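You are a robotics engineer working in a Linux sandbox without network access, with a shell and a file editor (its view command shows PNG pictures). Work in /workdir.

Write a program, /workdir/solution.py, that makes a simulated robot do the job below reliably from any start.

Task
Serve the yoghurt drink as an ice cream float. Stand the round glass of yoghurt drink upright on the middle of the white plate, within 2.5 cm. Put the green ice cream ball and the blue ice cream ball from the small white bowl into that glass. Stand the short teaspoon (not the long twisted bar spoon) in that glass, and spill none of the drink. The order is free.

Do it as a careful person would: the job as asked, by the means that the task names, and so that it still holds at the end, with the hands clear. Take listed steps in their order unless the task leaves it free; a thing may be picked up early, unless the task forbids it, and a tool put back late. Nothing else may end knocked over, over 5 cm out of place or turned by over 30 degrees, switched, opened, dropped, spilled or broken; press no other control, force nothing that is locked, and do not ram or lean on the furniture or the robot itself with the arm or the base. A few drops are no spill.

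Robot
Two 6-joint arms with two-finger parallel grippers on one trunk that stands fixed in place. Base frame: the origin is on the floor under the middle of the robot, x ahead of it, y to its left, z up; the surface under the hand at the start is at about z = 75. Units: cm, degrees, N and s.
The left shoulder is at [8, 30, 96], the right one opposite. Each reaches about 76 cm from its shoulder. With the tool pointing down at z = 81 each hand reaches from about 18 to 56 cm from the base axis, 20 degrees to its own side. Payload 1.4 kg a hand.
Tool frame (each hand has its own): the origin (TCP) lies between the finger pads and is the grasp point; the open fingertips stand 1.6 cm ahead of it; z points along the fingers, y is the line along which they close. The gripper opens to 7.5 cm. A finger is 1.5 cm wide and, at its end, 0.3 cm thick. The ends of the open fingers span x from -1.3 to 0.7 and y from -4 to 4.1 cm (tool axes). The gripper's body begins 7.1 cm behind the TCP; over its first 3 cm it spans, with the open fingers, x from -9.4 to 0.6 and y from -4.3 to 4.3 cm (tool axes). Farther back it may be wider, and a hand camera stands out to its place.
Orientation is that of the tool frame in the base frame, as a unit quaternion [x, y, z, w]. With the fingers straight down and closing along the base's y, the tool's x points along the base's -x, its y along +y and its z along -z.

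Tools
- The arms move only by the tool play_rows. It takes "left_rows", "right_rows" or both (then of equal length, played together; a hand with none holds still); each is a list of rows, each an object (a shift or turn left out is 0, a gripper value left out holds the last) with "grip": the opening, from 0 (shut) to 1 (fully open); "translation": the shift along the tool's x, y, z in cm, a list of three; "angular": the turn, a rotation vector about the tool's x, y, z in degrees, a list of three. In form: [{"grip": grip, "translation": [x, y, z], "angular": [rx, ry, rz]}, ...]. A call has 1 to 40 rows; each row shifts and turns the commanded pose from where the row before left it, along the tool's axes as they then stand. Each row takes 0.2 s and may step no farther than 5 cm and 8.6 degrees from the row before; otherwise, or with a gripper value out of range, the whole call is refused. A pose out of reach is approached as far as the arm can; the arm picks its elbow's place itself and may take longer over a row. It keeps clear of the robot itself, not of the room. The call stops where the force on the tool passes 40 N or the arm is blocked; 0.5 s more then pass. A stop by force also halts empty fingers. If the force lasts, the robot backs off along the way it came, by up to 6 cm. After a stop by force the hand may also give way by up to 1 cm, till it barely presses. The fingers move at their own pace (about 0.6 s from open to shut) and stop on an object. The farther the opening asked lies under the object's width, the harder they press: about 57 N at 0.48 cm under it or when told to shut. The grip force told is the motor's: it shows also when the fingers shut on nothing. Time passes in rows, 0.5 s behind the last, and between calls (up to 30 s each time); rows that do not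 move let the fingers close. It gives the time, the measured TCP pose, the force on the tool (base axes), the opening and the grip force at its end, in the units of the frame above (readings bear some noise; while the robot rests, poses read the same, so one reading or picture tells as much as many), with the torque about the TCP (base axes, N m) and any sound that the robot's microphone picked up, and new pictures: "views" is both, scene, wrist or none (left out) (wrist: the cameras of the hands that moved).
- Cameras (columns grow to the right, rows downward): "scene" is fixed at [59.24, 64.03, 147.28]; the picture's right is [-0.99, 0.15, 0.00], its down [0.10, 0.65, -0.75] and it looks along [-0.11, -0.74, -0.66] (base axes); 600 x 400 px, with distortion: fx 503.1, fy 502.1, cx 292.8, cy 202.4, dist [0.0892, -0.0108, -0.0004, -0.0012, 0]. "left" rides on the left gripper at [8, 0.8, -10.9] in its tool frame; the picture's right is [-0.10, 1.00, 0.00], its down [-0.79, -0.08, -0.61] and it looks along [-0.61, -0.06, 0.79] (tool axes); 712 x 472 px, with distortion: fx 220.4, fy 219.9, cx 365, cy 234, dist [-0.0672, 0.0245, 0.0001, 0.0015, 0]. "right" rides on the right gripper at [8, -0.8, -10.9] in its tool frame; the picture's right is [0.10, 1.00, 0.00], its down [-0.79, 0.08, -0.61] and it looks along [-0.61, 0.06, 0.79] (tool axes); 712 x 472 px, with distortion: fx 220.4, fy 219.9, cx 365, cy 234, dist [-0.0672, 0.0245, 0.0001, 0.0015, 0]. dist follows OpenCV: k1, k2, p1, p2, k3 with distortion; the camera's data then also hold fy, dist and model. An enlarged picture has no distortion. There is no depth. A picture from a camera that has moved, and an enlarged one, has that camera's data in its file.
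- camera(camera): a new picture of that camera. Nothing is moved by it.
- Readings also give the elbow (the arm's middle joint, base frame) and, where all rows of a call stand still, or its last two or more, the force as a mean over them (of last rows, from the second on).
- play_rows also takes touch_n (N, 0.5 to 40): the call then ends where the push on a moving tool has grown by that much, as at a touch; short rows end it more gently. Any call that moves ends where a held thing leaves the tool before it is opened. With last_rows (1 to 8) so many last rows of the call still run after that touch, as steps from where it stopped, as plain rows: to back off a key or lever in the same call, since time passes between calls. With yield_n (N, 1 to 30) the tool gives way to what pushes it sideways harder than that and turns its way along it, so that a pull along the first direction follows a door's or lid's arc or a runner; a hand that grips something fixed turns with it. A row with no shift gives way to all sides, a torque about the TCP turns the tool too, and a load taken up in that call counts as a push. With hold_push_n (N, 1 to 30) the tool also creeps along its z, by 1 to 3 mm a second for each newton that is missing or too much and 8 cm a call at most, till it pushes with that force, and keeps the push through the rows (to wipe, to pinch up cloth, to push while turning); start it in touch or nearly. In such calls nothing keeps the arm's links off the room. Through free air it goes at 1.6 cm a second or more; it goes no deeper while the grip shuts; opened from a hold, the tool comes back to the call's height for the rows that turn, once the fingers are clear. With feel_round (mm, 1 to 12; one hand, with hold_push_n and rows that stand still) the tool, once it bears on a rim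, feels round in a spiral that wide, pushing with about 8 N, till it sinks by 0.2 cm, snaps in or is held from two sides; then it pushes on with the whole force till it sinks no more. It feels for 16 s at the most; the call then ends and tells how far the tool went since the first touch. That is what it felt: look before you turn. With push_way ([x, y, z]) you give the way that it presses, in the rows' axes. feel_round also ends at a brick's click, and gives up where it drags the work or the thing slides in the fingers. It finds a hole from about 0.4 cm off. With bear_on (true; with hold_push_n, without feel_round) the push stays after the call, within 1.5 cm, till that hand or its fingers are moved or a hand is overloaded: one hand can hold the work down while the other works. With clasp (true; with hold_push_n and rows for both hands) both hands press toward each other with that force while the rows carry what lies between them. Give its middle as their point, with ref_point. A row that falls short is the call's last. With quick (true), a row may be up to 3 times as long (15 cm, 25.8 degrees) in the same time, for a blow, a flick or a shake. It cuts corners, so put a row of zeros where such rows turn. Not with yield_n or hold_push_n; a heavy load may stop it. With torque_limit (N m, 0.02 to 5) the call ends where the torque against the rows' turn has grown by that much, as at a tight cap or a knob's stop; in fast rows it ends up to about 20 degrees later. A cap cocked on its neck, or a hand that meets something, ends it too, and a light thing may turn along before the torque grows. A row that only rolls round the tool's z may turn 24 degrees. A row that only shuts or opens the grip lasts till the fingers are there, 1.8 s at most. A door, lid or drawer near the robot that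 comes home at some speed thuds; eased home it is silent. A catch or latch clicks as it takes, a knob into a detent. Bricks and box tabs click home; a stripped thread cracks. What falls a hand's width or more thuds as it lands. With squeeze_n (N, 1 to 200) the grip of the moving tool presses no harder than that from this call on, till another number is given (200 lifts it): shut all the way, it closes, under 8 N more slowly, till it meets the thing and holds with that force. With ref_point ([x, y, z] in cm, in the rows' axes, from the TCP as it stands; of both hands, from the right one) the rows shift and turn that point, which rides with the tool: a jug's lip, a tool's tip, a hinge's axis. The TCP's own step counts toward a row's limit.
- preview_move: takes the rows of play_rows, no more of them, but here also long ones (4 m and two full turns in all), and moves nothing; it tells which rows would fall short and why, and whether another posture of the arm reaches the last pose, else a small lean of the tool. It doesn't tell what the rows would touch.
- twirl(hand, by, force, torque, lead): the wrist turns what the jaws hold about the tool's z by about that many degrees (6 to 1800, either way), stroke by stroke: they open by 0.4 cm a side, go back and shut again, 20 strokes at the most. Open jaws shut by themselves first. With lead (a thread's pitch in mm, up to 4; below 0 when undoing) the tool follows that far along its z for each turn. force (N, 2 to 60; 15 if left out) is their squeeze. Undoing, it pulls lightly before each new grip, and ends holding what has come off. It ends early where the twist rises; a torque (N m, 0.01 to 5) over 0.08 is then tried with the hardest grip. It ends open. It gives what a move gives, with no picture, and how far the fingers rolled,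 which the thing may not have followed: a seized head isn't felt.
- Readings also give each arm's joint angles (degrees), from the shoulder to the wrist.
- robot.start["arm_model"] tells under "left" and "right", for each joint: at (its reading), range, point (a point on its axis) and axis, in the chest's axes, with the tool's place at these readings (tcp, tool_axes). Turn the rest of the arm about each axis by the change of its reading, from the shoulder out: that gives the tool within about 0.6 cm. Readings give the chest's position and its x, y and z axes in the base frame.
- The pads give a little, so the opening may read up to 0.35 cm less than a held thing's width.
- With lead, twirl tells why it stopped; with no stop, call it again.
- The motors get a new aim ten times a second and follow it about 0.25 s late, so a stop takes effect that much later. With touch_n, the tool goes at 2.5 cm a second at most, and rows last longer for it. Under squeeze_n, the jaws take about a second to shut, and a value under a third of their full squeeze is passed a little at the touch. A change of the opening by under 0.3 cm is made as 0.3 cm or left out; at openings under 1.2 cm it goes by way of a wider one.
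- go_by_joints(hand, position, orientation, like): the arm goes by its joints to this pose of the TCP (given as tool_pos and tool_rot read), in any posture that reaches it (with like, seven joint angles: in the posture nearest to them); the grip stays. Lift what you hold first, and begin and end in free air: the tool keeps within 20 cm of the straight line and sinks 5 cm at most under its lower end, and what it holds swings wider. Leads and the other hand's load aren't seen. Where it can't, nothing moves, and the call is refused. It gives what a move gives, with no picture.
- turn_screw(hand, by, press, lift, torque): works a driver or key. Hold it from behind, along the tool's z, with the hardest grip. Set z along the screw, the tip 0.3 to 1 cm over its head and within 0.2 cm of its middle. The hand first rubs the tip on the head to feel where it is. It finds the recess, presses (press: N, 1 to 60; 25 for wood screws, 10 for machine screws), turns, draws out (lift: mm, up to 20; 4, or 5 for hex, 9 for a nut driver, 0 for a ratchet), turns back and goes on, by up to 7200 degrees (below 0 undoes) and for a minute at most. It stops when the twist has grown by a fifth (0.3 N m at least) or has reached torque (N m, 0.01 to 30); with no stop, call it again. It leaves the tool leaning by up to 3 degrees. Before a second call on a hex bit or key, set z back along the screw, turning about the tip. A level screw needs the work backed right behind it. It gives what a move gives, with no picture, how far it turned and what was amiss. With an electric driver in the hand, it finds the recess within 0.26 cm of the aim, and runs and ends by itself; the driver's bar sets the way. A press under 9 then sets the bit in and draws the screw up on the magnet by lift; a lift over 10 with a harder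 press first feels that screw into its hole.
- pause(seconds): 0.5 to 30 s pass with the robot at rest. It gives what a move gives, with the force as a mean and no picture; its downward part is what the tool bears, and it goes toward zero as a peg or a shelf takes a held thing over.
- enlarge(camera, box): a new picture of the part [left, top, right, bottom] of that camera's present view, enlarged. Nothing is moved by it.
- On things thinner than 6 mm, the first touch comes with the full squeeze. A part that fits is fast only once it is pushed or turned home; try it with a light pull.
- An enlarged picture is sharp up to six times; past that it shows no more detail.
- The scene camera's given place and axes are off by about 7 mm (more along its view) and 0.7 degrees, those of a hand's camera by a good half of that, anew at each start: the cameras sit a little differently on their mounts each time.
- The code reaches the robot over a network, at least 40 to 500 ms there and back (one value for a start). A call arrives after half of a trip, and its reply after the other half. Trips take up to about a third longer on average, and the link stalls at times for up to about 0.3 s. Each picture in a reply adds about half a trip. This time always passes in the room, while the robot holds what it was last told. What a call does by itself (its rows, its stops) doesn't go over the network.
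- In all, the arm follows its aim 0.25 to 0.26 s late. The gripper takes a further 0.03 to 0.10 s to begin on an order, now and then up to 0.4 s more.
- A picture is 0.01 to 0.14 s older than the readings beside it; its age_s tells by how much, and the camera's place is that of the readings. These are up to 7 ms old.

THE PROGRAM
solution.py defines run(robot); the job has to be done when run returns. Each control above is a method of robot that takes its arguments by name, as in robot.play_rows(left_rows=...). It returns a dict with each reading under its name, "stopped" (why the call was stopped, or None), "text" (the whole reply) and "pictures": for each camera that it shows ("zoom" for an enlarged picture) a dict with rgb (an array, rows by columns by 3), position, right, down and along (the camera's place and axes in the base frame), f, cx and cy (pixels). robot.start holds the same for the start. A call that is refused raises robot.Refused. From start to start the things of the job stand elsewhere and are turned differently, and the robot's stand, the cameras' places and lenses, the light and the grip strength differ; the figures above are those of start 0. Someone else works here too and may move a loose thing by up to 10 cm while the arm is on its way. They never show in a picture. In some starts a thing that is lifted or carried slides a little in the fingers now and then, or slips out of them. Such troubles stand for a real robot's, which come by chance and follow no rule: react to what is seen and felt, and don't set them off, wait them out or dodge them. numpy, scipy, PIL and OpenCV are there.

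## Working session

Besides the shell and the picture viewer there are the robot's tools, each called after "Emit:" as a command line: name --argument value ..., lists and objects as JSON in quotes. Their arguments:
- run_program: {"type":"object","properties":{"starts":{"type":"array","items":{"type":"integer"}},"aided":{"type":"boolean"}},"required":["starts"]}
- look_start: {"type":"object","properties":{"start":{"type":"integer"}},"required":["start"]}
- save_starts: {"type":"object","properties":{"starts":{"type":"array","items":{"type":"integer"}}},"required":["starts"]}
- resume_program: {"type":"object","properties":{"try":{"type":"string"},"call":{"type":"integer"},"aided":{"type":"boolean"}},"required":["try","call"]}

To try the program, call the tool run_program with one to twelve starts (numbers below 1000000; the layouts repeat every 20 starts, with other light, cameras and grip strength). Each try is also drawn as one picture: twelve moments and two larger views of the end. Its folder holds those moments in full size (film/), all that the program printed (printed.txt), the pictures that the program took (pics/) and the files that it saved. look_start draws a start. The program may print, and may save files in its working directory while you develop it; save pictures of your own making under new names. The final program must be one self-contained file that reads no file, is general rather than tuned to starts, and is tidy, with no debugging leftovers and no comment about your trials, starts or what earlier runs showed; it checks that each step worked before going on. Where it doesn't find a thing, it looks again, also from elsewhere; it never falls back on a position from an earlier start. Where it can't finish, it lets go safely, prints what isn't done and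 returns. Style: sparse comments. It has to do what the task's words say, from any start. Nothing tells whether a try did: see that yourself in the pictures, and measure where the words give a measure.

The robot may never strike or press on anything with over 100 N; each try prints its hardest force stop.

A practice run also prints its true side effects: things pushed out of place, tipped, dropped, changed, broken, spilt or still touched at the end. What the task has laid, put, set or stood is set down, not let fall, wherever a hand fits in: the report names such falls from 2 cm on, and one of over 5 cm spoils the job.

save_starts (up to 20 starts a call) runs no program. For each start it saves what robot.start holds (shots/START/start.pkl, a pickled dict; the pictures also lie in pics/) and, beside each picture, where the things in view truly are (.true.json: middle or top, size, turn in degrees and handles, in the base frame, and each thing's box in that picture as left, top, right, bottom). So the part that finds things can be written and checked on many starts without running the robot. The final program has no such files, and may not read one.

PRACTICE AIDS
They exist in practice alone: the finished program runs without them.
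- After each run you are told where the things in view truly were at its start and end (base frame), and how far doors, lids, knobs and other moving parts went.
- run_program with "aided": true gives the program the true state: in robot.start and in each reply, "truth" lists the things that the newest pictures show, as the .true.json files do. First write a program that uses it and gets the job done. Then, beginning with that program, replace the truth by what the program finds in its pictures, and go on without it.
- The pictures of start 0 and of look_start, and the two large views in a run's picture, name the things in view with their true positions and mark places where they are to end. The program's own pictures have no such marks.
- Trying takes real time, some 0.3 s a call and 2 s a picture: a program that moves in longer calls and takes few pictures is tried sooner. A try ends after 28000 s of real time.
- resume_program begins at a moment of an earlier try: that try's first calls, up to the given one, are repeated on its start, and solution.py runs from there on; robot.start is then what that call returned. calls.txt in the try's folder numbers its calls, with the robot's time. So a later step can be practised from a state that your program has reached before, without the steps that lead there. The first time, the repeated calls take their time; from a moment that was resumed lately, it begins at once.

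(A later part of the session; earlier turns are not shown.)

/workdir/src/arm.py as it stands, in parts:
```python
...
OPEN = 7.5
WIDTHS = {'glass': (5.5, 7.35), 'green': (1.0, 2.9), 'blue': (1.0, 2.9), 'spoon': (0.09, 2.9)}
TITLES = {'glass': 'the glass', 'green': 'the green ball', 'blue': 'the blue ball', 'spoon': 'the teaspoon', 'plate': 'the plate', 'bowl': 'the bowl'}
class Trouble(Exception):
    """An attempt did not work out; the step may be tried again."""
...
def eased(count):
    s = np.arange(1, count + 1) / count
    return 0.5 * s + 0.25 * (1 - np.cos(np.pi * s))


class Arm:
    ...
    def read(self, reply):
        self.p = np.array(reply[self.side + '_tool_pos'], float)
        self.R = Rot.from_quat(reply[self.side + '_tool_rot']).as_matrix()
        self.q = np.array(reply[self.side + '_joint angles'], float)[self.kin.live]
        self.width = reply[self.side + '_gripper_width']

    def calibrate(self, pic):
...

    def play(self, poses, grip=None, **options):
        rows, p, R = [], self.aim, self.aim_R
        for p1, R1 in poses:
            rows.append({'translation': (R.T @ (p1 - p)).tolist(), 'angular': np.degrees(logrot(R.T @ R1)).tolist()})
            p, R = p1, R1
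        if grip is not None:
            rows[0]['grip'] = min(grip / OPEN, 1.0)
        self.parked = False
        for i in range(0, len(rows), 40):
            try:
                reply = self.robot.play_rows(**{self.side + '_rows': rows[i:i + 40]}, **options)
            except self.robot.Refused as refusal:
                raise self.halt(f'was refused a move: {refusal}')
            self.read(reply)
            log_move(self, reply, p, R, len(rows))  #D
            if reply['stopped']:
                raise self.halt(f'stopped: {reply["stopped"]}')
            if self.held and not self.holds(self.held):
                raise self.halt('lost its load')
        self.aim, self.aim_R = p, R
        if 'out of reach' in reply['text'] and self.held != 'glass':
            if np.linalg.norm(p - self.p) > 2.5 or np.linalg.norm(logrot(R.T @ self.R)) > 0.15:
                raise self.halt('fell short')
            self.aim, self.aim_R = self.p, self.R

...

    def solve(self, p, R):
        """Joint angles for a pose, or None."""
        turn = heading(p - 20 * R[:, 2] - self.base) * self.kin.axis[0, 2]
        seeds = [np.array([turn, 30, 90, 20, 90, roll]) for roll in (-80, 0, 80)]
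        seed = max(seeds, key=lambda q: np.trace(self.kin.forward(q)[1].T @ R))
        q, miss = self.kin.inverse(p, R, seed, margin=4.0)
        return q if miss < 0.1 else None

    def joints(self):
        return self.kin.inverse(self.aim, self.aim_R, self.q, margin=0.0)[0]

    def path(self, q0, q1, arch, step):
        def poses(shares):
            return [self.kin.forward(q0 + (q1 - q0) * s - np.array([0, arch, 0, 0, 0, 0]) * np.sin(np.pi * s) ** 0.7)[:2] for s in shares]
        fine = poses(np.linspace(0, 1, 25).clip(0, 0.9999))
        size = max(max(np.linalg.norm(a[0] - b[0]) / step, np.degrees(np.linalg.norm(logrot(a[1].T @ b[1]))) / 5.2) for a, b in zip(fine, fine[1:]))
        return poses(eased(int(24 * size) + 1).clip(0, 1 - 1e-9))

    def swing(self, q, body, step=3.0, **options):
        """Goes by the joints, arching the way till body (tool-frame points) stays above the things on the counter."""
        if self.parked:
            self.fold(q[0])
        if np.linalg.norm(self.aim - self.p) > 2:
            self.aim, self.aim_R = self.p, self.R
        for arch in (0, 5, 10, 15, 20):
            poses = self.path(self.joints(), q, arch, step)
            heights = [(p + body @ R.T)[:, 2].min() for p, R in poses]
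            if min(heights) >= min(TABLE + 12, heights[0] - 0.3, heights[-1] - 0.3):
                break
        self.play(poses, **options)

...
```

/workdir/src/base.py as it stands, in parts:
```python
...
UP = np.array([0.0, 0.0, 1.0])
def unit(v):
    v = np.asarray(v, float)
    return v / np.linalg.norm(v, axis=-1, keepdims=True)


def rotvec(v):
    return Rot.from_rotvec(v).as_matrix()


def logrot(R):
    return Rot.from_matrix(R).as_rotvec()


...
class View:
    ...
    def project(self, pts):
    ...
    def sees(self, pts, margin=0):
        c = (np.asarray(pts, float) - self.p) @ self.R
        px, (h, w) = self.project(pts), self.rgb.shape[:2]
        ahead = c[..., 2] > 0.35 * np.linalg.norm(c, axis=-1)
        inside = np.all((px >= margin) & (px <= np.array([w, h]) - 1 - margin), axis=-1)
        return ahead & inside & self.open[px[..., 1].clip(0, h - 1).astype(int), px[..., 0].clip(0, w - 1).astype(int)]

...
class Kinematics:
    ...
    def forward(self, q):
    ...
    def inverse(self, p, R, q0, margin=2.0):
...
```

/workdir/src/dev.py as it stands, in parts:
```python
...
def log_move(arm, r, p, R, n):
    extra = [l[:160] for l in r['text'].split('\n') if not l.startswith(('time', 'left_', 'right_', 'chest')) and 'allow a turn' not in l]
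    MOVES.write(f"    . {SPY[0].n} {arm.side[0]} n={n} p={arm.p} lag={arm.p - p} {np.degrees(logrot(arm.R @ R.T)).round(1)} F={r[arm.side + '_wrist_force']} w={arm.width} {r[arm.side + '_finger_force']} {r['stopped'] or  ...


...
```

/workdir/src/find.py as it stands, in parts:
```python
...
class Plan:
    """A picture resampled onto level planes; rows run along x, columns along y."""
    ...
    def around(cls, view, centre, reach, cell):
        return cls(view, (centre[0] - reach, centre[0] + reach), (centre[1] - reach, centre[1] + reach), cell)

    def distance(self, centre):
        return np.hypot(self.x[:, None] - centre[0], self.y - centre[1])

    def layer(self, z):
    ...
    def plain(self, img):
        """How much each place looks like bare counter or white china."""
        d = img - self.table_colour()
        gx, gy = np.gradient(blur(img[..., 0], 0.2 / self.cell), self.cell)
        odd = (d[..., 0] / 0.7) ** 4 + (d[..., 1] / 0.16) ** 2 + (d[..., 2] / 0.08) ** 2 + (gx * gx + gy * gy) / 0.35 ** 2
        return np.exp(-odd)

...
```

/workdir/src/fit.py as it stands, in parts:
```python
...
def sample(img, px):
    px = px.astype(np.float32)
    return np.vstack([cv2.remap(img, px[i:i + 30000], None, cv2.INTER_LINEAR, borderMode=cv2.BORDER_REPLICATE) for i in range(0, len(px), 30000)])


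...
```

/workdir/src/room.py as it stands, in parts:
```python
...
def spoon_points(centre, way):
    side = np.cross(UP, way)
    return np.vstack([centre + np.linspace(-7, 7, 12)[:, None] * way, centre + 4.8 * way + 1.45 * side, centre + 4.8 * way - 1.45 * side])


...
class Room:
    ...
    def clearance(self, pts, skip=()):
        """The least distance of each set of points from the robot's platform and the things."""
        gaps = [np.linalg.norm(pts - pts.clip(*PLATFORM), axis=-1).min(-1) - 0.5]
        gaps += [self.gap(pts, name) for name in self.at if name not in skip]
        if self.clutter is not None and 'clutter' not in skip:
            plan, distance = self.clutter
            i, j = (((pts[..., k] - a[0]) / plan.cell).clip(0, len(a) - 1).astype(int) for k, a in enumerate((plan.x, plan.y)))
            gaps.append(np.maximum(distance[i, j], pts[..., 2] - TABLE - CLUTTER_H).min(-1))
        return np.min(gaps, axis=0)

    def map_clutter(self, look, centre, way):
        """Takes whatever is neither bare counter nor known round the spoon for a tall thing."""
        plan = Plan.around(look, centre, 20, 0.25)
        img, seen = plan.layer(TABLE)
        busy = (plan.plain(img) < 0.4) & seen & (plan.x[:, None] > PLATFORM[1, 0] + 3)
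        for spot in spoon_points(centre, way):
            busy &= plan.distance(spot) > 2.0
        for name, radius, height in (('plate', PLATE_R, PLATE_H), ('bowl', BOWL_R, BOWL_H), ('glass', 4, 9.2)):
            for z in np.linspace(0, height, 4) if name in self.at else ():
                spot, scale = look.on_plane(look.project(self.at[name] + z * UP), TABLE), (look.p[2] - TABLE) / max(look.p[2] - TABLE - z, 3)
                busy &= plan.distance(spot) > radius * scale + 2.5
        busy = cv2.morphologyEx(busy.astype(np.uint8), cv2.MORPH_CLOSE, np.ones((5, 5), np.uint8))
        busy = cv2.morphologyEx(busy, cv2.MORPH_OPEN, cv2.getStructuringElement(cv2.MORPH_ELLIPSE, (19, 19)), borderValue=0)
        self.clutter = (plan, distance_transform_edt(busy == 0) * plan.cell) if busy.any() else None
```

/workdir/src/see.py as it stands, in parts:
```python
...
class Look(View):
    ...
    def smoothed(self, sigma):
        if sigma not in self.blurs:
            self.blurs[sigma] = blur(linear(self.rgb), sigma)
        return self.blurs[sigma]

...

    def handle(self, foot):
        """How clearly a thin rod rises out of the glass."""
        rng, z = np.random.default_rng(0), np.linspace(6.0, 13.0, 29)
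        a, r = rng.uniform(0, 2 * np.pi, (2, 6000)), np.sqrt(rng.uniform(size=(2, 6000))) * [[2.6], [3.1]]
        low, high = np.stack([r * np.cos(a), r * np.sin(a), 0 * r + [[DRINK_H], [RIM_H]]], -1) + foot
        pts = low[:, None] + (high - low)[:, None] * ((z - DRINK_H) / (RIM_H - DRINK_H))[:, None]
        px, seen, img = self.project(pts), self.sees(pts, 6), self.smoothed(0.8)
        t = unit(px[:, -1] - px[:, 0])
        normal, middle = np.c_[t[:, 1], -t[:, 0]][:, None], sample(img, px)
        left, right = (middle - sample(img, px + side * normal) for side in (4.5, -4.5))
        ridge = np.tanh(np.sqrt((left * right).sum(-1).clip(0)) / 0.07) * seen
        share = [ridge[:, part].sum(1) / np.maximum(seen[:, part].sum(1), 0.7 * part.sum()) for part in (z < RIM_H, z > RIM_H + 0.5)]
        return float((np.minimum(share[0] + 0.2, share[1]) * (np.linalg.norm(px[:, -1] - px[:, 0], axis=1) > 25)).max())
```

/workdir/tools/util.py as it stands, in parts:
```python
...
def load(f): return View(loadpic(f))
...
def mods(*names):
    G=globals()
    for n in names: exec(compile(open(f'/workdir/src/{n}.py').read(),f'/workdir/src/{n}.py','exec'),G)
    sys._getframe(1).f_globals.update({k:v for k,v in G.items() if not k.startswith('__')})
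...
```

```bash
cd /workdir && grep -h 'out of reach' runs/01*/moves.txt | grep '^    \.' | cut -c1-330 | head -8; echo; grep -c 'out of reach, app' runs/01*/moves.txt; for s in 4 7 9; do echo == $s; grep -B14 -m1 'set down' runs/011_start$s/moves.txt | cut -c1-125; done; grep -A3 ' 112 r' runs/011_start1/moves.txt | cut -c1-150
```

```text
    . 66 r n=14 p=[31.13 -3.34 89.92] lag=[ 0.85 -3.88 -0.41] [-3.9  0.9  3. ] F=[-3.0, -4.8, -0.7] w=1.88 7.1  ['right hand out of reach, approached as far as the arm can: row 12 (row 12: the arm would meet the other arm; short by 1.2 cm and 2.0 degrees)']
    . 68 r n=8 p=[31.12 -3.31 89.93] lag=[-0.11 -4.75  2.62] [ 0.1 -0.1 -0. ] F=[-2.6, -4.7, -1.6] w=1.88 7.0  ['right hand out of reach, approached as far as the arm can: row 1 (row 1: the arm would meet the other arm; short by 0.5 cm and 0.0 degrees)']
    . 70 r n=12 p=[31.11 -3.3  89.93] lag=[-0.19 -4.85  6.11] [-0.  -0.   0.2] F=[-2.5, -4.7, -1.4] w=1.88 6.8  ['right hand out of reach, approached as far as the arm can: row 1 (row 1: the arm would meet the other arm; short by 0.4 cm and 0.0 degrees)']
    . 73 r n=9 p=[31.11 -3.32 89.95] lag=[ 0.   -0.02 -6.98] [ 0.1  0.1 -0.1] F=[-0.7, -1.9, -1.2] w=2.48 0.1  ['right hand out of reach, approached as far as the arm can: row 1 (row 1: the arm would meet the other arm; short by 0.4 cm and 0.0 degrees)']
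    . 87 r n=12 p=[32.46 -1.21 90.41] lag=[ 1.16 -2.76 -0.01] [ 2.9 -0.4  2. ] F=[-3.3, -4.5, -0.8] w=1.95 4.7  ['right hand out of reach, approached as far as the arm can: row 10 (row 10: the arm would meet the other arm; short by 1.1 cm and 1.0 degrees)']
    . 89 r n=7 p=[32.11 -0.66 89.95] lag=[ 0.78 -2.61  2.78] [-0.3  0.3  0.4] F=[-2.3, -3.3, -0.5] w=1.95 4.8  ['right hand out of reach, approached as far as the arm can: row 2 (row 2: the arm would meet the other arm; short by 0.4 cm and 0.0 degrees)']
    . 91 r n=10 p=[32.11 -0.65 89.96] lag=[ 0.78 -2.5   6.16] [ 0.1 -0.1 -0. ] F=[-2.5, -3.4, -0.7] w=1.95 5.0  ['right hand out of reach, approached as far as the arm can: row 1 (row 1: the arm would meet the other arm; short by 0.4 cm and 0.0 degrees)']
    . 94 r n=9 p=[32.14 -0.59 90.01] lag=[ 0.03  0.06 -6.95] [-0.1 -0.2 -0.3] F=[-2.2, -3.4, -0.3] w=2.54 0.0  ['right hand out of reach, approached as far as the arm can: row 2 (row 2: the arm would meet the other arm; short by 0.7 cm and 0.0 degrees)']

runs/010_start17/moves.txt:9
runs/010_start3/moves.txt:0
runs/010_start4/moves.txt:2
runs/011_start0/moves.txt:0
runs/011_start1/moves.txt:1
runs/011_start11/moves.txt:0
runs/011_start15/moves.txt:0
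runs/011_start16/moves.txt:0
runs/011_start19/moves.txt:0
runs/011_start2/moves.txt:0
runs/011_start3/moves.txt:0
runs/011_start4/moves.txt:0
runs/011_start6/moves.txt:1
runs/011_start7/moves.txt:12
runs/011_start9/moves.txt:0
== 4
[26 39s] fit glass [61.74 -5.69 78.61] tilt [-1.9  2. ] score 0.65  d=[-0.06  0.41  1.41] tcp [61.23 -5.81 86.73]
[26 39s] held [5.68 0.06 5.83] [-0.74 -0.02 -0.67]
    . 27 r n=3 p=[60.52 -6.04 87.33] lag=[-0.95 -0.72 -2.92] [-1.9  4.2 -0.4] F=[8.8, 3.3, -4.2] w=7.2 33.7  
    . 28 r n=7 p=[52.25 -5.75 88.39] lag=[-0.88 -0.67 -2.2 ] [-2.   3.9 -0.3] F=[4.9, 1.6, -3.1] w=7.07 32.2  
[29 44s] fit glass [52.55 -5.64 79.94] tilt [-2.5  3.1] score 0.66  d=[-0.15  0.56  1.44] tcp [52.19 -5.79 88.31]
[29 44s] held [5.89 0.03 5.96] [-0.73 -0.01 -0.68]
    . 30 r n=7 p=[44.11 -5.56 87.53] lag=[-0.75 -0.7  -2.  ] [-2.3  3.5 -0.2] F=[6.0, 3.4, -4.3] w=7.07 32.2  
[31 46s] fit glass [44.27 -5.54 79.06] tilt [-3.7  3.3] score 0.61  d=[-0.23  0.66  1.36] tcp [44.06 -5.62 87.43]
[31 46s] held [5.85 0.05 5.99] [-0.72 -0.01 -0.7 ]
[31 46s] fit plate [44.25 -4.97 76.06] tilt [-2.3  3.1] score 0.72  d=[-0.15  1.03  1.06] tcp [44.06 -5.62 87.43]
    . 32 r n=2 p=[43.61 -5.57 87.7 ] lag=[-0.58 -0.66 -1.83] [-1.5  2.6  0.1] F=[0.5, 0.6, -4.4] w=7.07 32.2  
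    . 33 r n=2 p=[43.32 -5.63 87.4 ] lag=[-0.77 -0.69 -1.73] [-1.8  2.9  0.1] F=[5.4, 3.3, -2.4] w=7.07 32.7  
    . 34 r n=2 p=[43.41 -5.59 87.44] lag=[-0.75 -0.67 -1.29] [-1.6  2.6  0. ] F=[-0.5, -0.3, -1.2] w=7.07 32.2  
    . 35 r n=2 p=[43.48 -5.51 87.45] lag=[-0.69 -0.58 -0.88] [-1.2  2.2  0.1] F=[2.5, 1.7, 0.6] w=7.07 32.2  
[35 52s] set down True [0.04 0.1  2.42]
== 7
[31 48s] held [ 7.36 -0.3   3.19] [-0.93  0.06 -0.36]
[31 48s] fit plate [41.55 -6.43 76.04] tilt [0.  2.6] score 0.72  d=[-0.15  0.57  1.04] tcp [41.07 -6.83 86.96]
    . 32 r n=1 p=[40.85 -6.91 87.43] lag=[-0.67 -0.28 -1.97] [-2.5  3.   0.3] F=[5.1, 2.7, -7.9] w=7.06 30.1  
    . 33 r n=2 p=[40.72 -7.12 87.21] lag=[-0.78 -0.36 -1.79] [-2.6  3.1  0.1] F=[1.0, -0.1, -2.3] w=7.06 30.5  
    . 34 r n=2 p=[40.76 -7.15 87.14] lag=[-0.81 -0.38 -1.46] [-2.4  2.7  0.2] F=[-0.1, -0.2, 1.1] w=7.06 30.3  
    . 35 r n=2 p=[40.79 -7.22 86.52] lag=[-0.82 -0.47 -1.68] [-2.5  3.1  0.1] F=[-1.3, 0.4, 0.8] w=7.06 30.1  
    . 36 r n=2 p=[40.83 -7.18 86.07] lag=[-0.8  -0.48 -1.73] [-2.5  3.1  0.1] F=[-1.6, 0.1, 1.5] w=7.06 29.5  
    . 37 r n=2 p=[40.83 -7.16 85.78] lag=[-0.8  -0.5  -1.62] [-2.5  3.1  0.1] F=[-1.6, 0.0, 0.0] w=7.06 29.7  
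    . 38 r n=2 p=[40.87 -7.1  85.49] lag=[-0.76 -0.46 -1.51] [-2.5  2.9  0. ] F=[0.5, 0.5, 0.8] w=7.06 29.3  
    . 39 r n=2 p=[40.89 -7.07 85.14] lag=[-0.71 -0.41 -1.46] [-2.4  2.9  0.2] F=[0.1, 0.9, 0.8] w=7.06 30.2  
    . 40 r n=2 p=[40.86 -7.08 84.73] lag=[-0.71 -0.39 -1.47] [-2.4  2.9  0.2] F=[-0.4, 0.1, 2.4] w=7.06 29.8  
    . 41 r n=2 p=[41.   -7.06 84.57] lag=[-0.55 -0.34 -1.23] [-2.   2.3  0. ] F=[-0.8, 0.0, 1.8] w=7.06 30.5  
    . 42 r n=2 p=[41.08 -6.97 84.57] lag=[-0.36 -0.21 -0.83] [-1.5  1.7 -0. ] F=[-1.7, -0.6, 2.6] w=7.06 30.3  
    . 43 r n=2 p=[41.05 -6.96 84.56] lag=[-0.24 -0.1  -0.44] [-1.1  0.9  0.1] F=[-0.3, -0.3, 3.0] w=7.06 30.1  
[43 61s] set down True [ 0.22  0.17 -0.11]
== 9
[32 48s] held [ 6.63 -0.03  5.68] [-0.74  0.01 -0.67]
[32 48s] fit plate [46.96 14.09 74.73] tilt [-1.9  1.1] score 0.72  d=[ 0.46 -0.11 -0.27] tcp [46.75 14.06 86.73]
    . 33 l n=1 p=[46.6  14.17 87.03] lag=[-0.85  0.35 -1.56] [1.  3.2 0.4] F=[2.8, -0.8, -3.8] w=6.8 32.7  
    . 34 l n=2 p=[46.27 14.37 86.7 ] lag=[-1.05  0.43 -1.49] [1.2 3.8 0.3] F=[2.4, -1.5, -1.5] w=6.8 32.6  
    . 35 l n=2 p=[46.45 14.31 86.73] lag=[-0.93  0.37 -1.06] [1.  3.  0.3] F=[1.2, -0.1, -0.6] w=6.8 32.6  
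    . 36 l n=2 p=[46.4  14.35 86.48] lag=[-0.94  0.37 -0.91] [0.8 3.  0.3] F=[0.3, -0.5, 0.5] w=6.8 32.8  
    . 37 l n=2 p=[46.38 14.37 86.07] lag=[-0.95  0.38 -0.92] [0.8 3.  0.3] F=[0.9, -1.5, -0.5] w=6.8 33.2  
    . 38 l n=2 p=[46.33 14.38 85.68] lag=[-1.    0.39 -0.91] [0.8 3.  0.3] F=[0.1, -0.4, -0.2] w=6.8 32.5  
    . 39 l n=2 p=[46.42 14.36 85.39] lag=[-0.93  0.37 -0.8 ] [0.9 2.8 0.4] F=[0.3, 0.4, -0.7] w=6.8 33.1  
    . 40 l n=2 p=[46.33 14.39 84.86] lag=[-1.    0.4  -0.93] [0.9 2.9 0.4] F=[0.6, 0.1, 1.3] w=6.8 32.9  
    . 41 l n=2 p=[46.39 14.37 84.48] lag=[-0.97  0.39 -0.91] [0.9 2.9 0.4] F=[-0.1, -0.3, 0.3] w=6.8 32.9  
    . 42 l n=2 p=[46.52 14.31 84.32] lag=[-0.83  0.33 -0.67] [0.8 2.7 0.3] F=[-0.2, -0.5, 0.6] w=6.8 32.8  
    . 43 l n=2 p=[46.63 14.13 84.29] lag=[-0.64  0.11 -0.3 ] [0.5 1.8 0.1] F=[-2.9, 1.9, 3.1] w=6.8 33.4  
    . 44 l n=2 p=[46.81 14.24 84.26] lag=[-0.31  0.08  0.07] [0.3 1.1 0.3] F=[-1.0, -0.1, 2.6] w=6.77 32.7  
[44 62s] set down True [ 0.43 -0.13  0.21]
    . 112 r n=11 p=[39.85 12.17 84.35] lag=[-0.22 -0.37 -2.41] [-0.3 -0.4  0.5] F=[0.1, 0.9, -0.9] w=0.08 58.7  ["right hand out of reach, approached 
    . 113 r n=15 p=[ 34.73 -10.59  91.72] lag=[ 0.03  0.18 -0.21] [-0.4  0.8  0.3] F=[2.8, 2.8, 0.9] w=7.46 0.0  
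[114 184s] fit glass [38.93 -8.11 75.65] tilt [ 1.5 -1.2] score 0.71  d=[ 0.13 -0.81  0.05] tcp [ 34.74 -10.63  91.68]
[114 184s] afloat [0.96, 0.77] handle 0.83 ['blue', 'glass', 'green']
```

```bash
cd /workdir && cp src/see.py see_v2.py.bak && python3 - <<'E'
import re
def sub(f,a,b):
    s=open(f).read(); assert s.count(a)==1,(f,a,s.count(a)); open(f,'w').write(s.replace(a,b))
def between(f,a,b,new):
    s=open(f).read(); i=s.index(a); j=s.index(b,i) if b else len(s); open(f,'w').write(s[:i]+new+s[j:])
A='src/arm.py'
sub(A,"WIDTHS = {'glass': (5.5, 7.35), 'green': (1.0, 2.9), 'blue': (1.0, 2.9), 'spoon': (0.09, 2.9)}","WIDTHS = {'glass': (5.5, 7.35), 'green': (1.2, 2.9), 'blue': (1.2, 2.9), 'spoon': (0.09, 2.9)}")
sub(A,"        self.width = reply[self.side + '_gripper_width']\n","        self.width, self.force = reply[self.side + '_gripper_width'], reply[self.side + '_finger_force']\n")
between(A,"    def play(self","    def solve(self",'''    def send(self, poses, grip=None, **options):
        rows, p, R = [], self.aim, self.aim_R
        for p1, R1 in poses:
            rows.append({'translation': (R.T @ (p1 - p)).tolist(), 'angular': np.degrees(logrot(R.T @ R1)).tolist()})
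            p, R = p1, R1
        if grip is not None:
            rows[0]['grip'] = min(grip / OPEN, 1.0)
        try:
            reply = self.robot.play_rows(**{self.side + '_rows': rows}, **options)
        except self.robot.Refused as refusal:
            raise Trouble(f'the {self.side} arm was refused a move: {refusal}')
        self.read(reply)
        log_move(self, reply, p, R, len(rows))  #D
        self.aim, self.aim_R, self.parked = p, R, False
        if reply['stopped']:
            self.settle(reply['stopped'])
        if 'out of reach' in reply['text'] and self.held != 'glass':
            if np.linalg.norm(p - self.p) > 2.5 or np.linalg.norm(logrot(R.T @ self.R)) > 0.15:
                self.settle('it fell short')
            self.aim, self.aim_R = self.p, self.R

    def settle(self, why):
        """After a stop the robot aims at the pose that it has."""
        self.read(self.robot.pause(seconds=1.0))
        self.aim, self.aim_R = self.p, self.R
        raise Trouble(f'the {self.side} arm halted: {why}')

    def play(self, poses, grip=None, **options):
        for i in range(0, len(poses), 40):
            self.send(poses[i:i + 40], grip, **options)
            if self.held and not self.holds(self.held):
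                raise Trouble(f'the {self.side} hand lost its load')
            lag = self.p - self.aim
            if self.held != 'glass' and max(lag[2], np.hypot(*lag[:2])) > 2.4:
                self.relax()
                raise Trouble(f'the {self.side} hand met something')

    def line(self, by, R, step, turn):
        w = np.zeros(3) if R is None else logrot(self.aim_R.T @ R)
        count = max(1, int(np.ceil(max(np.linalg.norm(by) / step, np.degrees(np.linalg.norm(w)) / turn))))
        return [(self.aim + np.asarray(by) * s, self.aim_R @ rotvec(w * s)) for s in eased(count)]

    def shift(self, by, R=None, step=1.5, turn=4.0):
        self.play(self.line(by, R, step, turn))

    def relax(self):
        """Takes the command back to where the hand is, so that it no longer presses."""
        self.send(self.line(self.p - self.aim, self.R, 1.0, 3.0))

    def grip(self, width, wait=0, **options):
        self.play([(self.aim, self.aim_R)] * (1 + wait), grip=width, **options)

    def holds(self, name):
        return WIDTHS[name][0] < self.width < WIDTHS[name][1] and self.force > 0.7

    def seize(self, name, squeeze, widths=(0,)):
        """Closes to each of the widths in turn till the fingers bear."""
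        before = self.width
        for width in widths:
            self.grip(width, wait=5, squeeze_n=squeeze)
            if self.force > 1.8:
                break
        if not self.holds(name):
            self.grip(before, wait=2)
            raise Trouble(f'{TITLES[name]} was missed')
        self.held, self.took = name, (self.p, self.R)

    def release(self, by):
        self.held = None
        self.grip(self.width + by, wait=3)

    def rise(self, height=13.0):
        """Goes straight up or, where the joints do not allow that, up by the shoulder."""
        by = (TABLE + height - self.p[2]) * UP
        if by[2] < 1:
            return
        q = self.joints()
        if self.kin.inverse(self.aim + by, self.aim_R, q, margin=1.0)[1] < 0.5:
            return self.shift(by, step=1.0)
        raised = [q - np.array([0, angle, 0, 0, 0, 0]) for angle in range(2, 40, 2)]
        self.play(self.path(q, min(raised, key=lambda r: abs(self.kin.forward(r)[0][2] - TABLE - height)), 0, 1.2))

    def reach(self, p, step=1.5, within=0.15, slack=1.7):
        """Goes straight till the reading is at p, without winding the command up by more than slack."""
        self.shift(p - self.p, step=step)
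        for _ in range(3):
            if np.linalg.norm(p - self.p) < within or np.linalg.norm(self.aim + p - 2 * self.p) > slack:
                break
            self.shift(p - self.p, step=step)

    def lower(self, xy, lowest, step=0.4):
        """Goes down over xy till the hand bears on something (True) or is at lowest."""
        light, firm = (-0.3, 0.9) if self.held == 'glass' else (0.6, 1.4)
        stalls, moving = 0, False
        for _ in range(int((self.p[2] - lowest) / step) + 14):
            before = self.p[2]
            self.shift(np.r_[np.clip(0.6 * (xy[:2] - self.p[:2]), -0.4, 0.4) * (stalls == 0), -step], step=0.3)
            followed, lag = before - self.p[2] > 0.4 * step, self.p[2] - self.aim[2]
            moving, stalls = moving or followed, 0 if followed else stalls + 1
            if lag > firm or (lag > light and stalls >= (2 if moving else 4)):
                return True
            if self.p[2] < lowest:
                break
        return False

''')
sub(A,'''        if np.linalg.norm(self.aim - self.p) > 2:
            self.aim, self.aim_R = self.p, self.R
''','')

R='src/room.py'
between(R,"    def map_clutter(self",None,'''    def map_clutter(self, looks, centre, way):
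        """Takes whatever shows round the spoon, and is neither bare counter nor known, for a tall thing."""
        shown = free = False
        for look in looks:
            plan = Plan.around(look, centre, 26, 0.25)
            img, seen = plan.layer(TABLE)
            bare = plan.plain(img) > 0.4
            for name, radius, height in (('plate', PLATE_R, PLATE_H), ('bowl', BOWL_R, BOWL_H), ('glass', 4, 9.2)):
                for z in np.linspace(0, height, 4) if name in self.at else ():
                    scale = (look.p[2] - TABLE) / max(look.p[2] - TABLE - z, 3)
                    bare |= plan.distance(look.p + scale * (self.at[name] - look.p)) < radius * scale + 2.5
            for spot in spoon_points(centre, way):
                bare |= plan.distance(spot) < 2.0
            busy = cv2.morphologyEx((seen & ~bare).astype(np.uint8), cv2.MORPH_CLOSE, np.ones((5, 5), np.uint8)) > 0
            shown, free = shown | seen, free | (seen & ~busy)
        busy = (shown & ~free & (plan.x[:, None] > PLATFORM[1, 0] + 3)).astype(np.uint8)
        busy = cv2.morphologyEx(busy, cv2.MORPH_OPEN, cv2.getStructuringElement(cv2.MORPH_ELLIPSE, (17, 17)), borderValue=0)
        self.clutter = (np.array([plan.x[0], plan.y[0]]), plan.cell, distance_transform_edt(busy == 0) * plan.cell) if busy.any() else None

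    def shift_clutter(self, by):
        if self.clutter is not None:
            self.clutter[0][:] += by[:2]
''')
sub(R,'''            plan, distance = self.clutter
            i, j = (((pts[..., k] - a[0]) / plan.cell).clip(0, len(a) - 1).astype(int) for k, a in enumerate((plan.x, plan.y)))
''','''            corner, cell, distance = self.clutter
            i, j = np.moveaxis(((pts[..., :2] - corner) / cell).clip(0, np.array(distance.shape) - 1).astype(int), -1, 0)
''')

S='src/see.py'
between(S,"    def handle(self",None,'''    def handle(self, foot):
        """How clearly an unbroken rod runs from the drink up past the rim."""
        a, b, r, s = np.random.default_rng(0).uniform(size=(4, 8000))
        low, high = (np.c_[radius * np.cos(2 * np.pi * angle), radius * np.sin(2 * np.pi * angle), 0 * angle + z]
                     for angle, radius, z in ((a, 1.8 * np.sqrt(r), DRINK_H), (b, 2.0 + 1.2 * s, RIM_H)))
        pts = foot + low[:, None] + (high - low)[:, None] * np.linspace(0.3, 1.6, 39)[:, None]
        px, img, ridge = self.project(pts), self.smoothed(0.7), 0
        run = px[:, -1] - px[:, 0]
        normal = unit(run)[:, None, ::-1] * [1, -1]
        for aside, width in itertools.product((-1, 0, 1), (2.5, 5.5)):
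            left, middle, right = (sample(img, px + (aside + k * width) * normal) for k in (-1, 0, 1))
            ridge = np.maximum(ridge, np.sqrt(((middle - left) * (middle - right)).sum(-1).clip(0)) / np.maximum(middle[..., 0], 0.5))
        return float((np.percentile(ridge * self.sees(pts, 6), 12, axis=1) * (np.linalg.norm(run, axis=1) > 35)).max())
''')
E
sed -n 1,12p src/arm.py; python3 -c "
import sys; sys.path.insert(0,'tools')
from util import *
mods('base','find','fit','see','arm','room')
st=pickle.load(open('shots/0/start.pkl','rb'))
k=Kinematics(st['arm_model']['left'],st['chest position'],st['chest axes'])
for d in (0,5,10): print(k.forward(np.array([0,35-d,80,30,90,0.]))[0])
print(k.range)
"
```

```text
FOLDED = np.array([0, 5, 88, 80, 90, 0.0])
OPEN = 7.5
WIDTHS = {'glass': (5.5, 7.35), 'green': (1.2, 2.9), 'blue': (1.2, 2.9), 'spoon': (0.09, 2.9)}
TITLES = {'glass': 'the glass', 'green': 'the green ball', 'blue': 'the blue ball', 'spoon': 'the teaspoon', 'plate': 'the plate', 'bowl': 'the bowl'}


class Trouble(Exception):
    """An attempt did not work out; the step may be tried again."""


[58.07 29.99 90.53]
[58.36 29.99 94.91]
[58.26 29.99 99.31]
[[-148.  173.]
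 [ -88.  118.]
 [   2.  175.]
 [ -88.   88.]
 [   2.  178.]
 [-118.  118.]]
```

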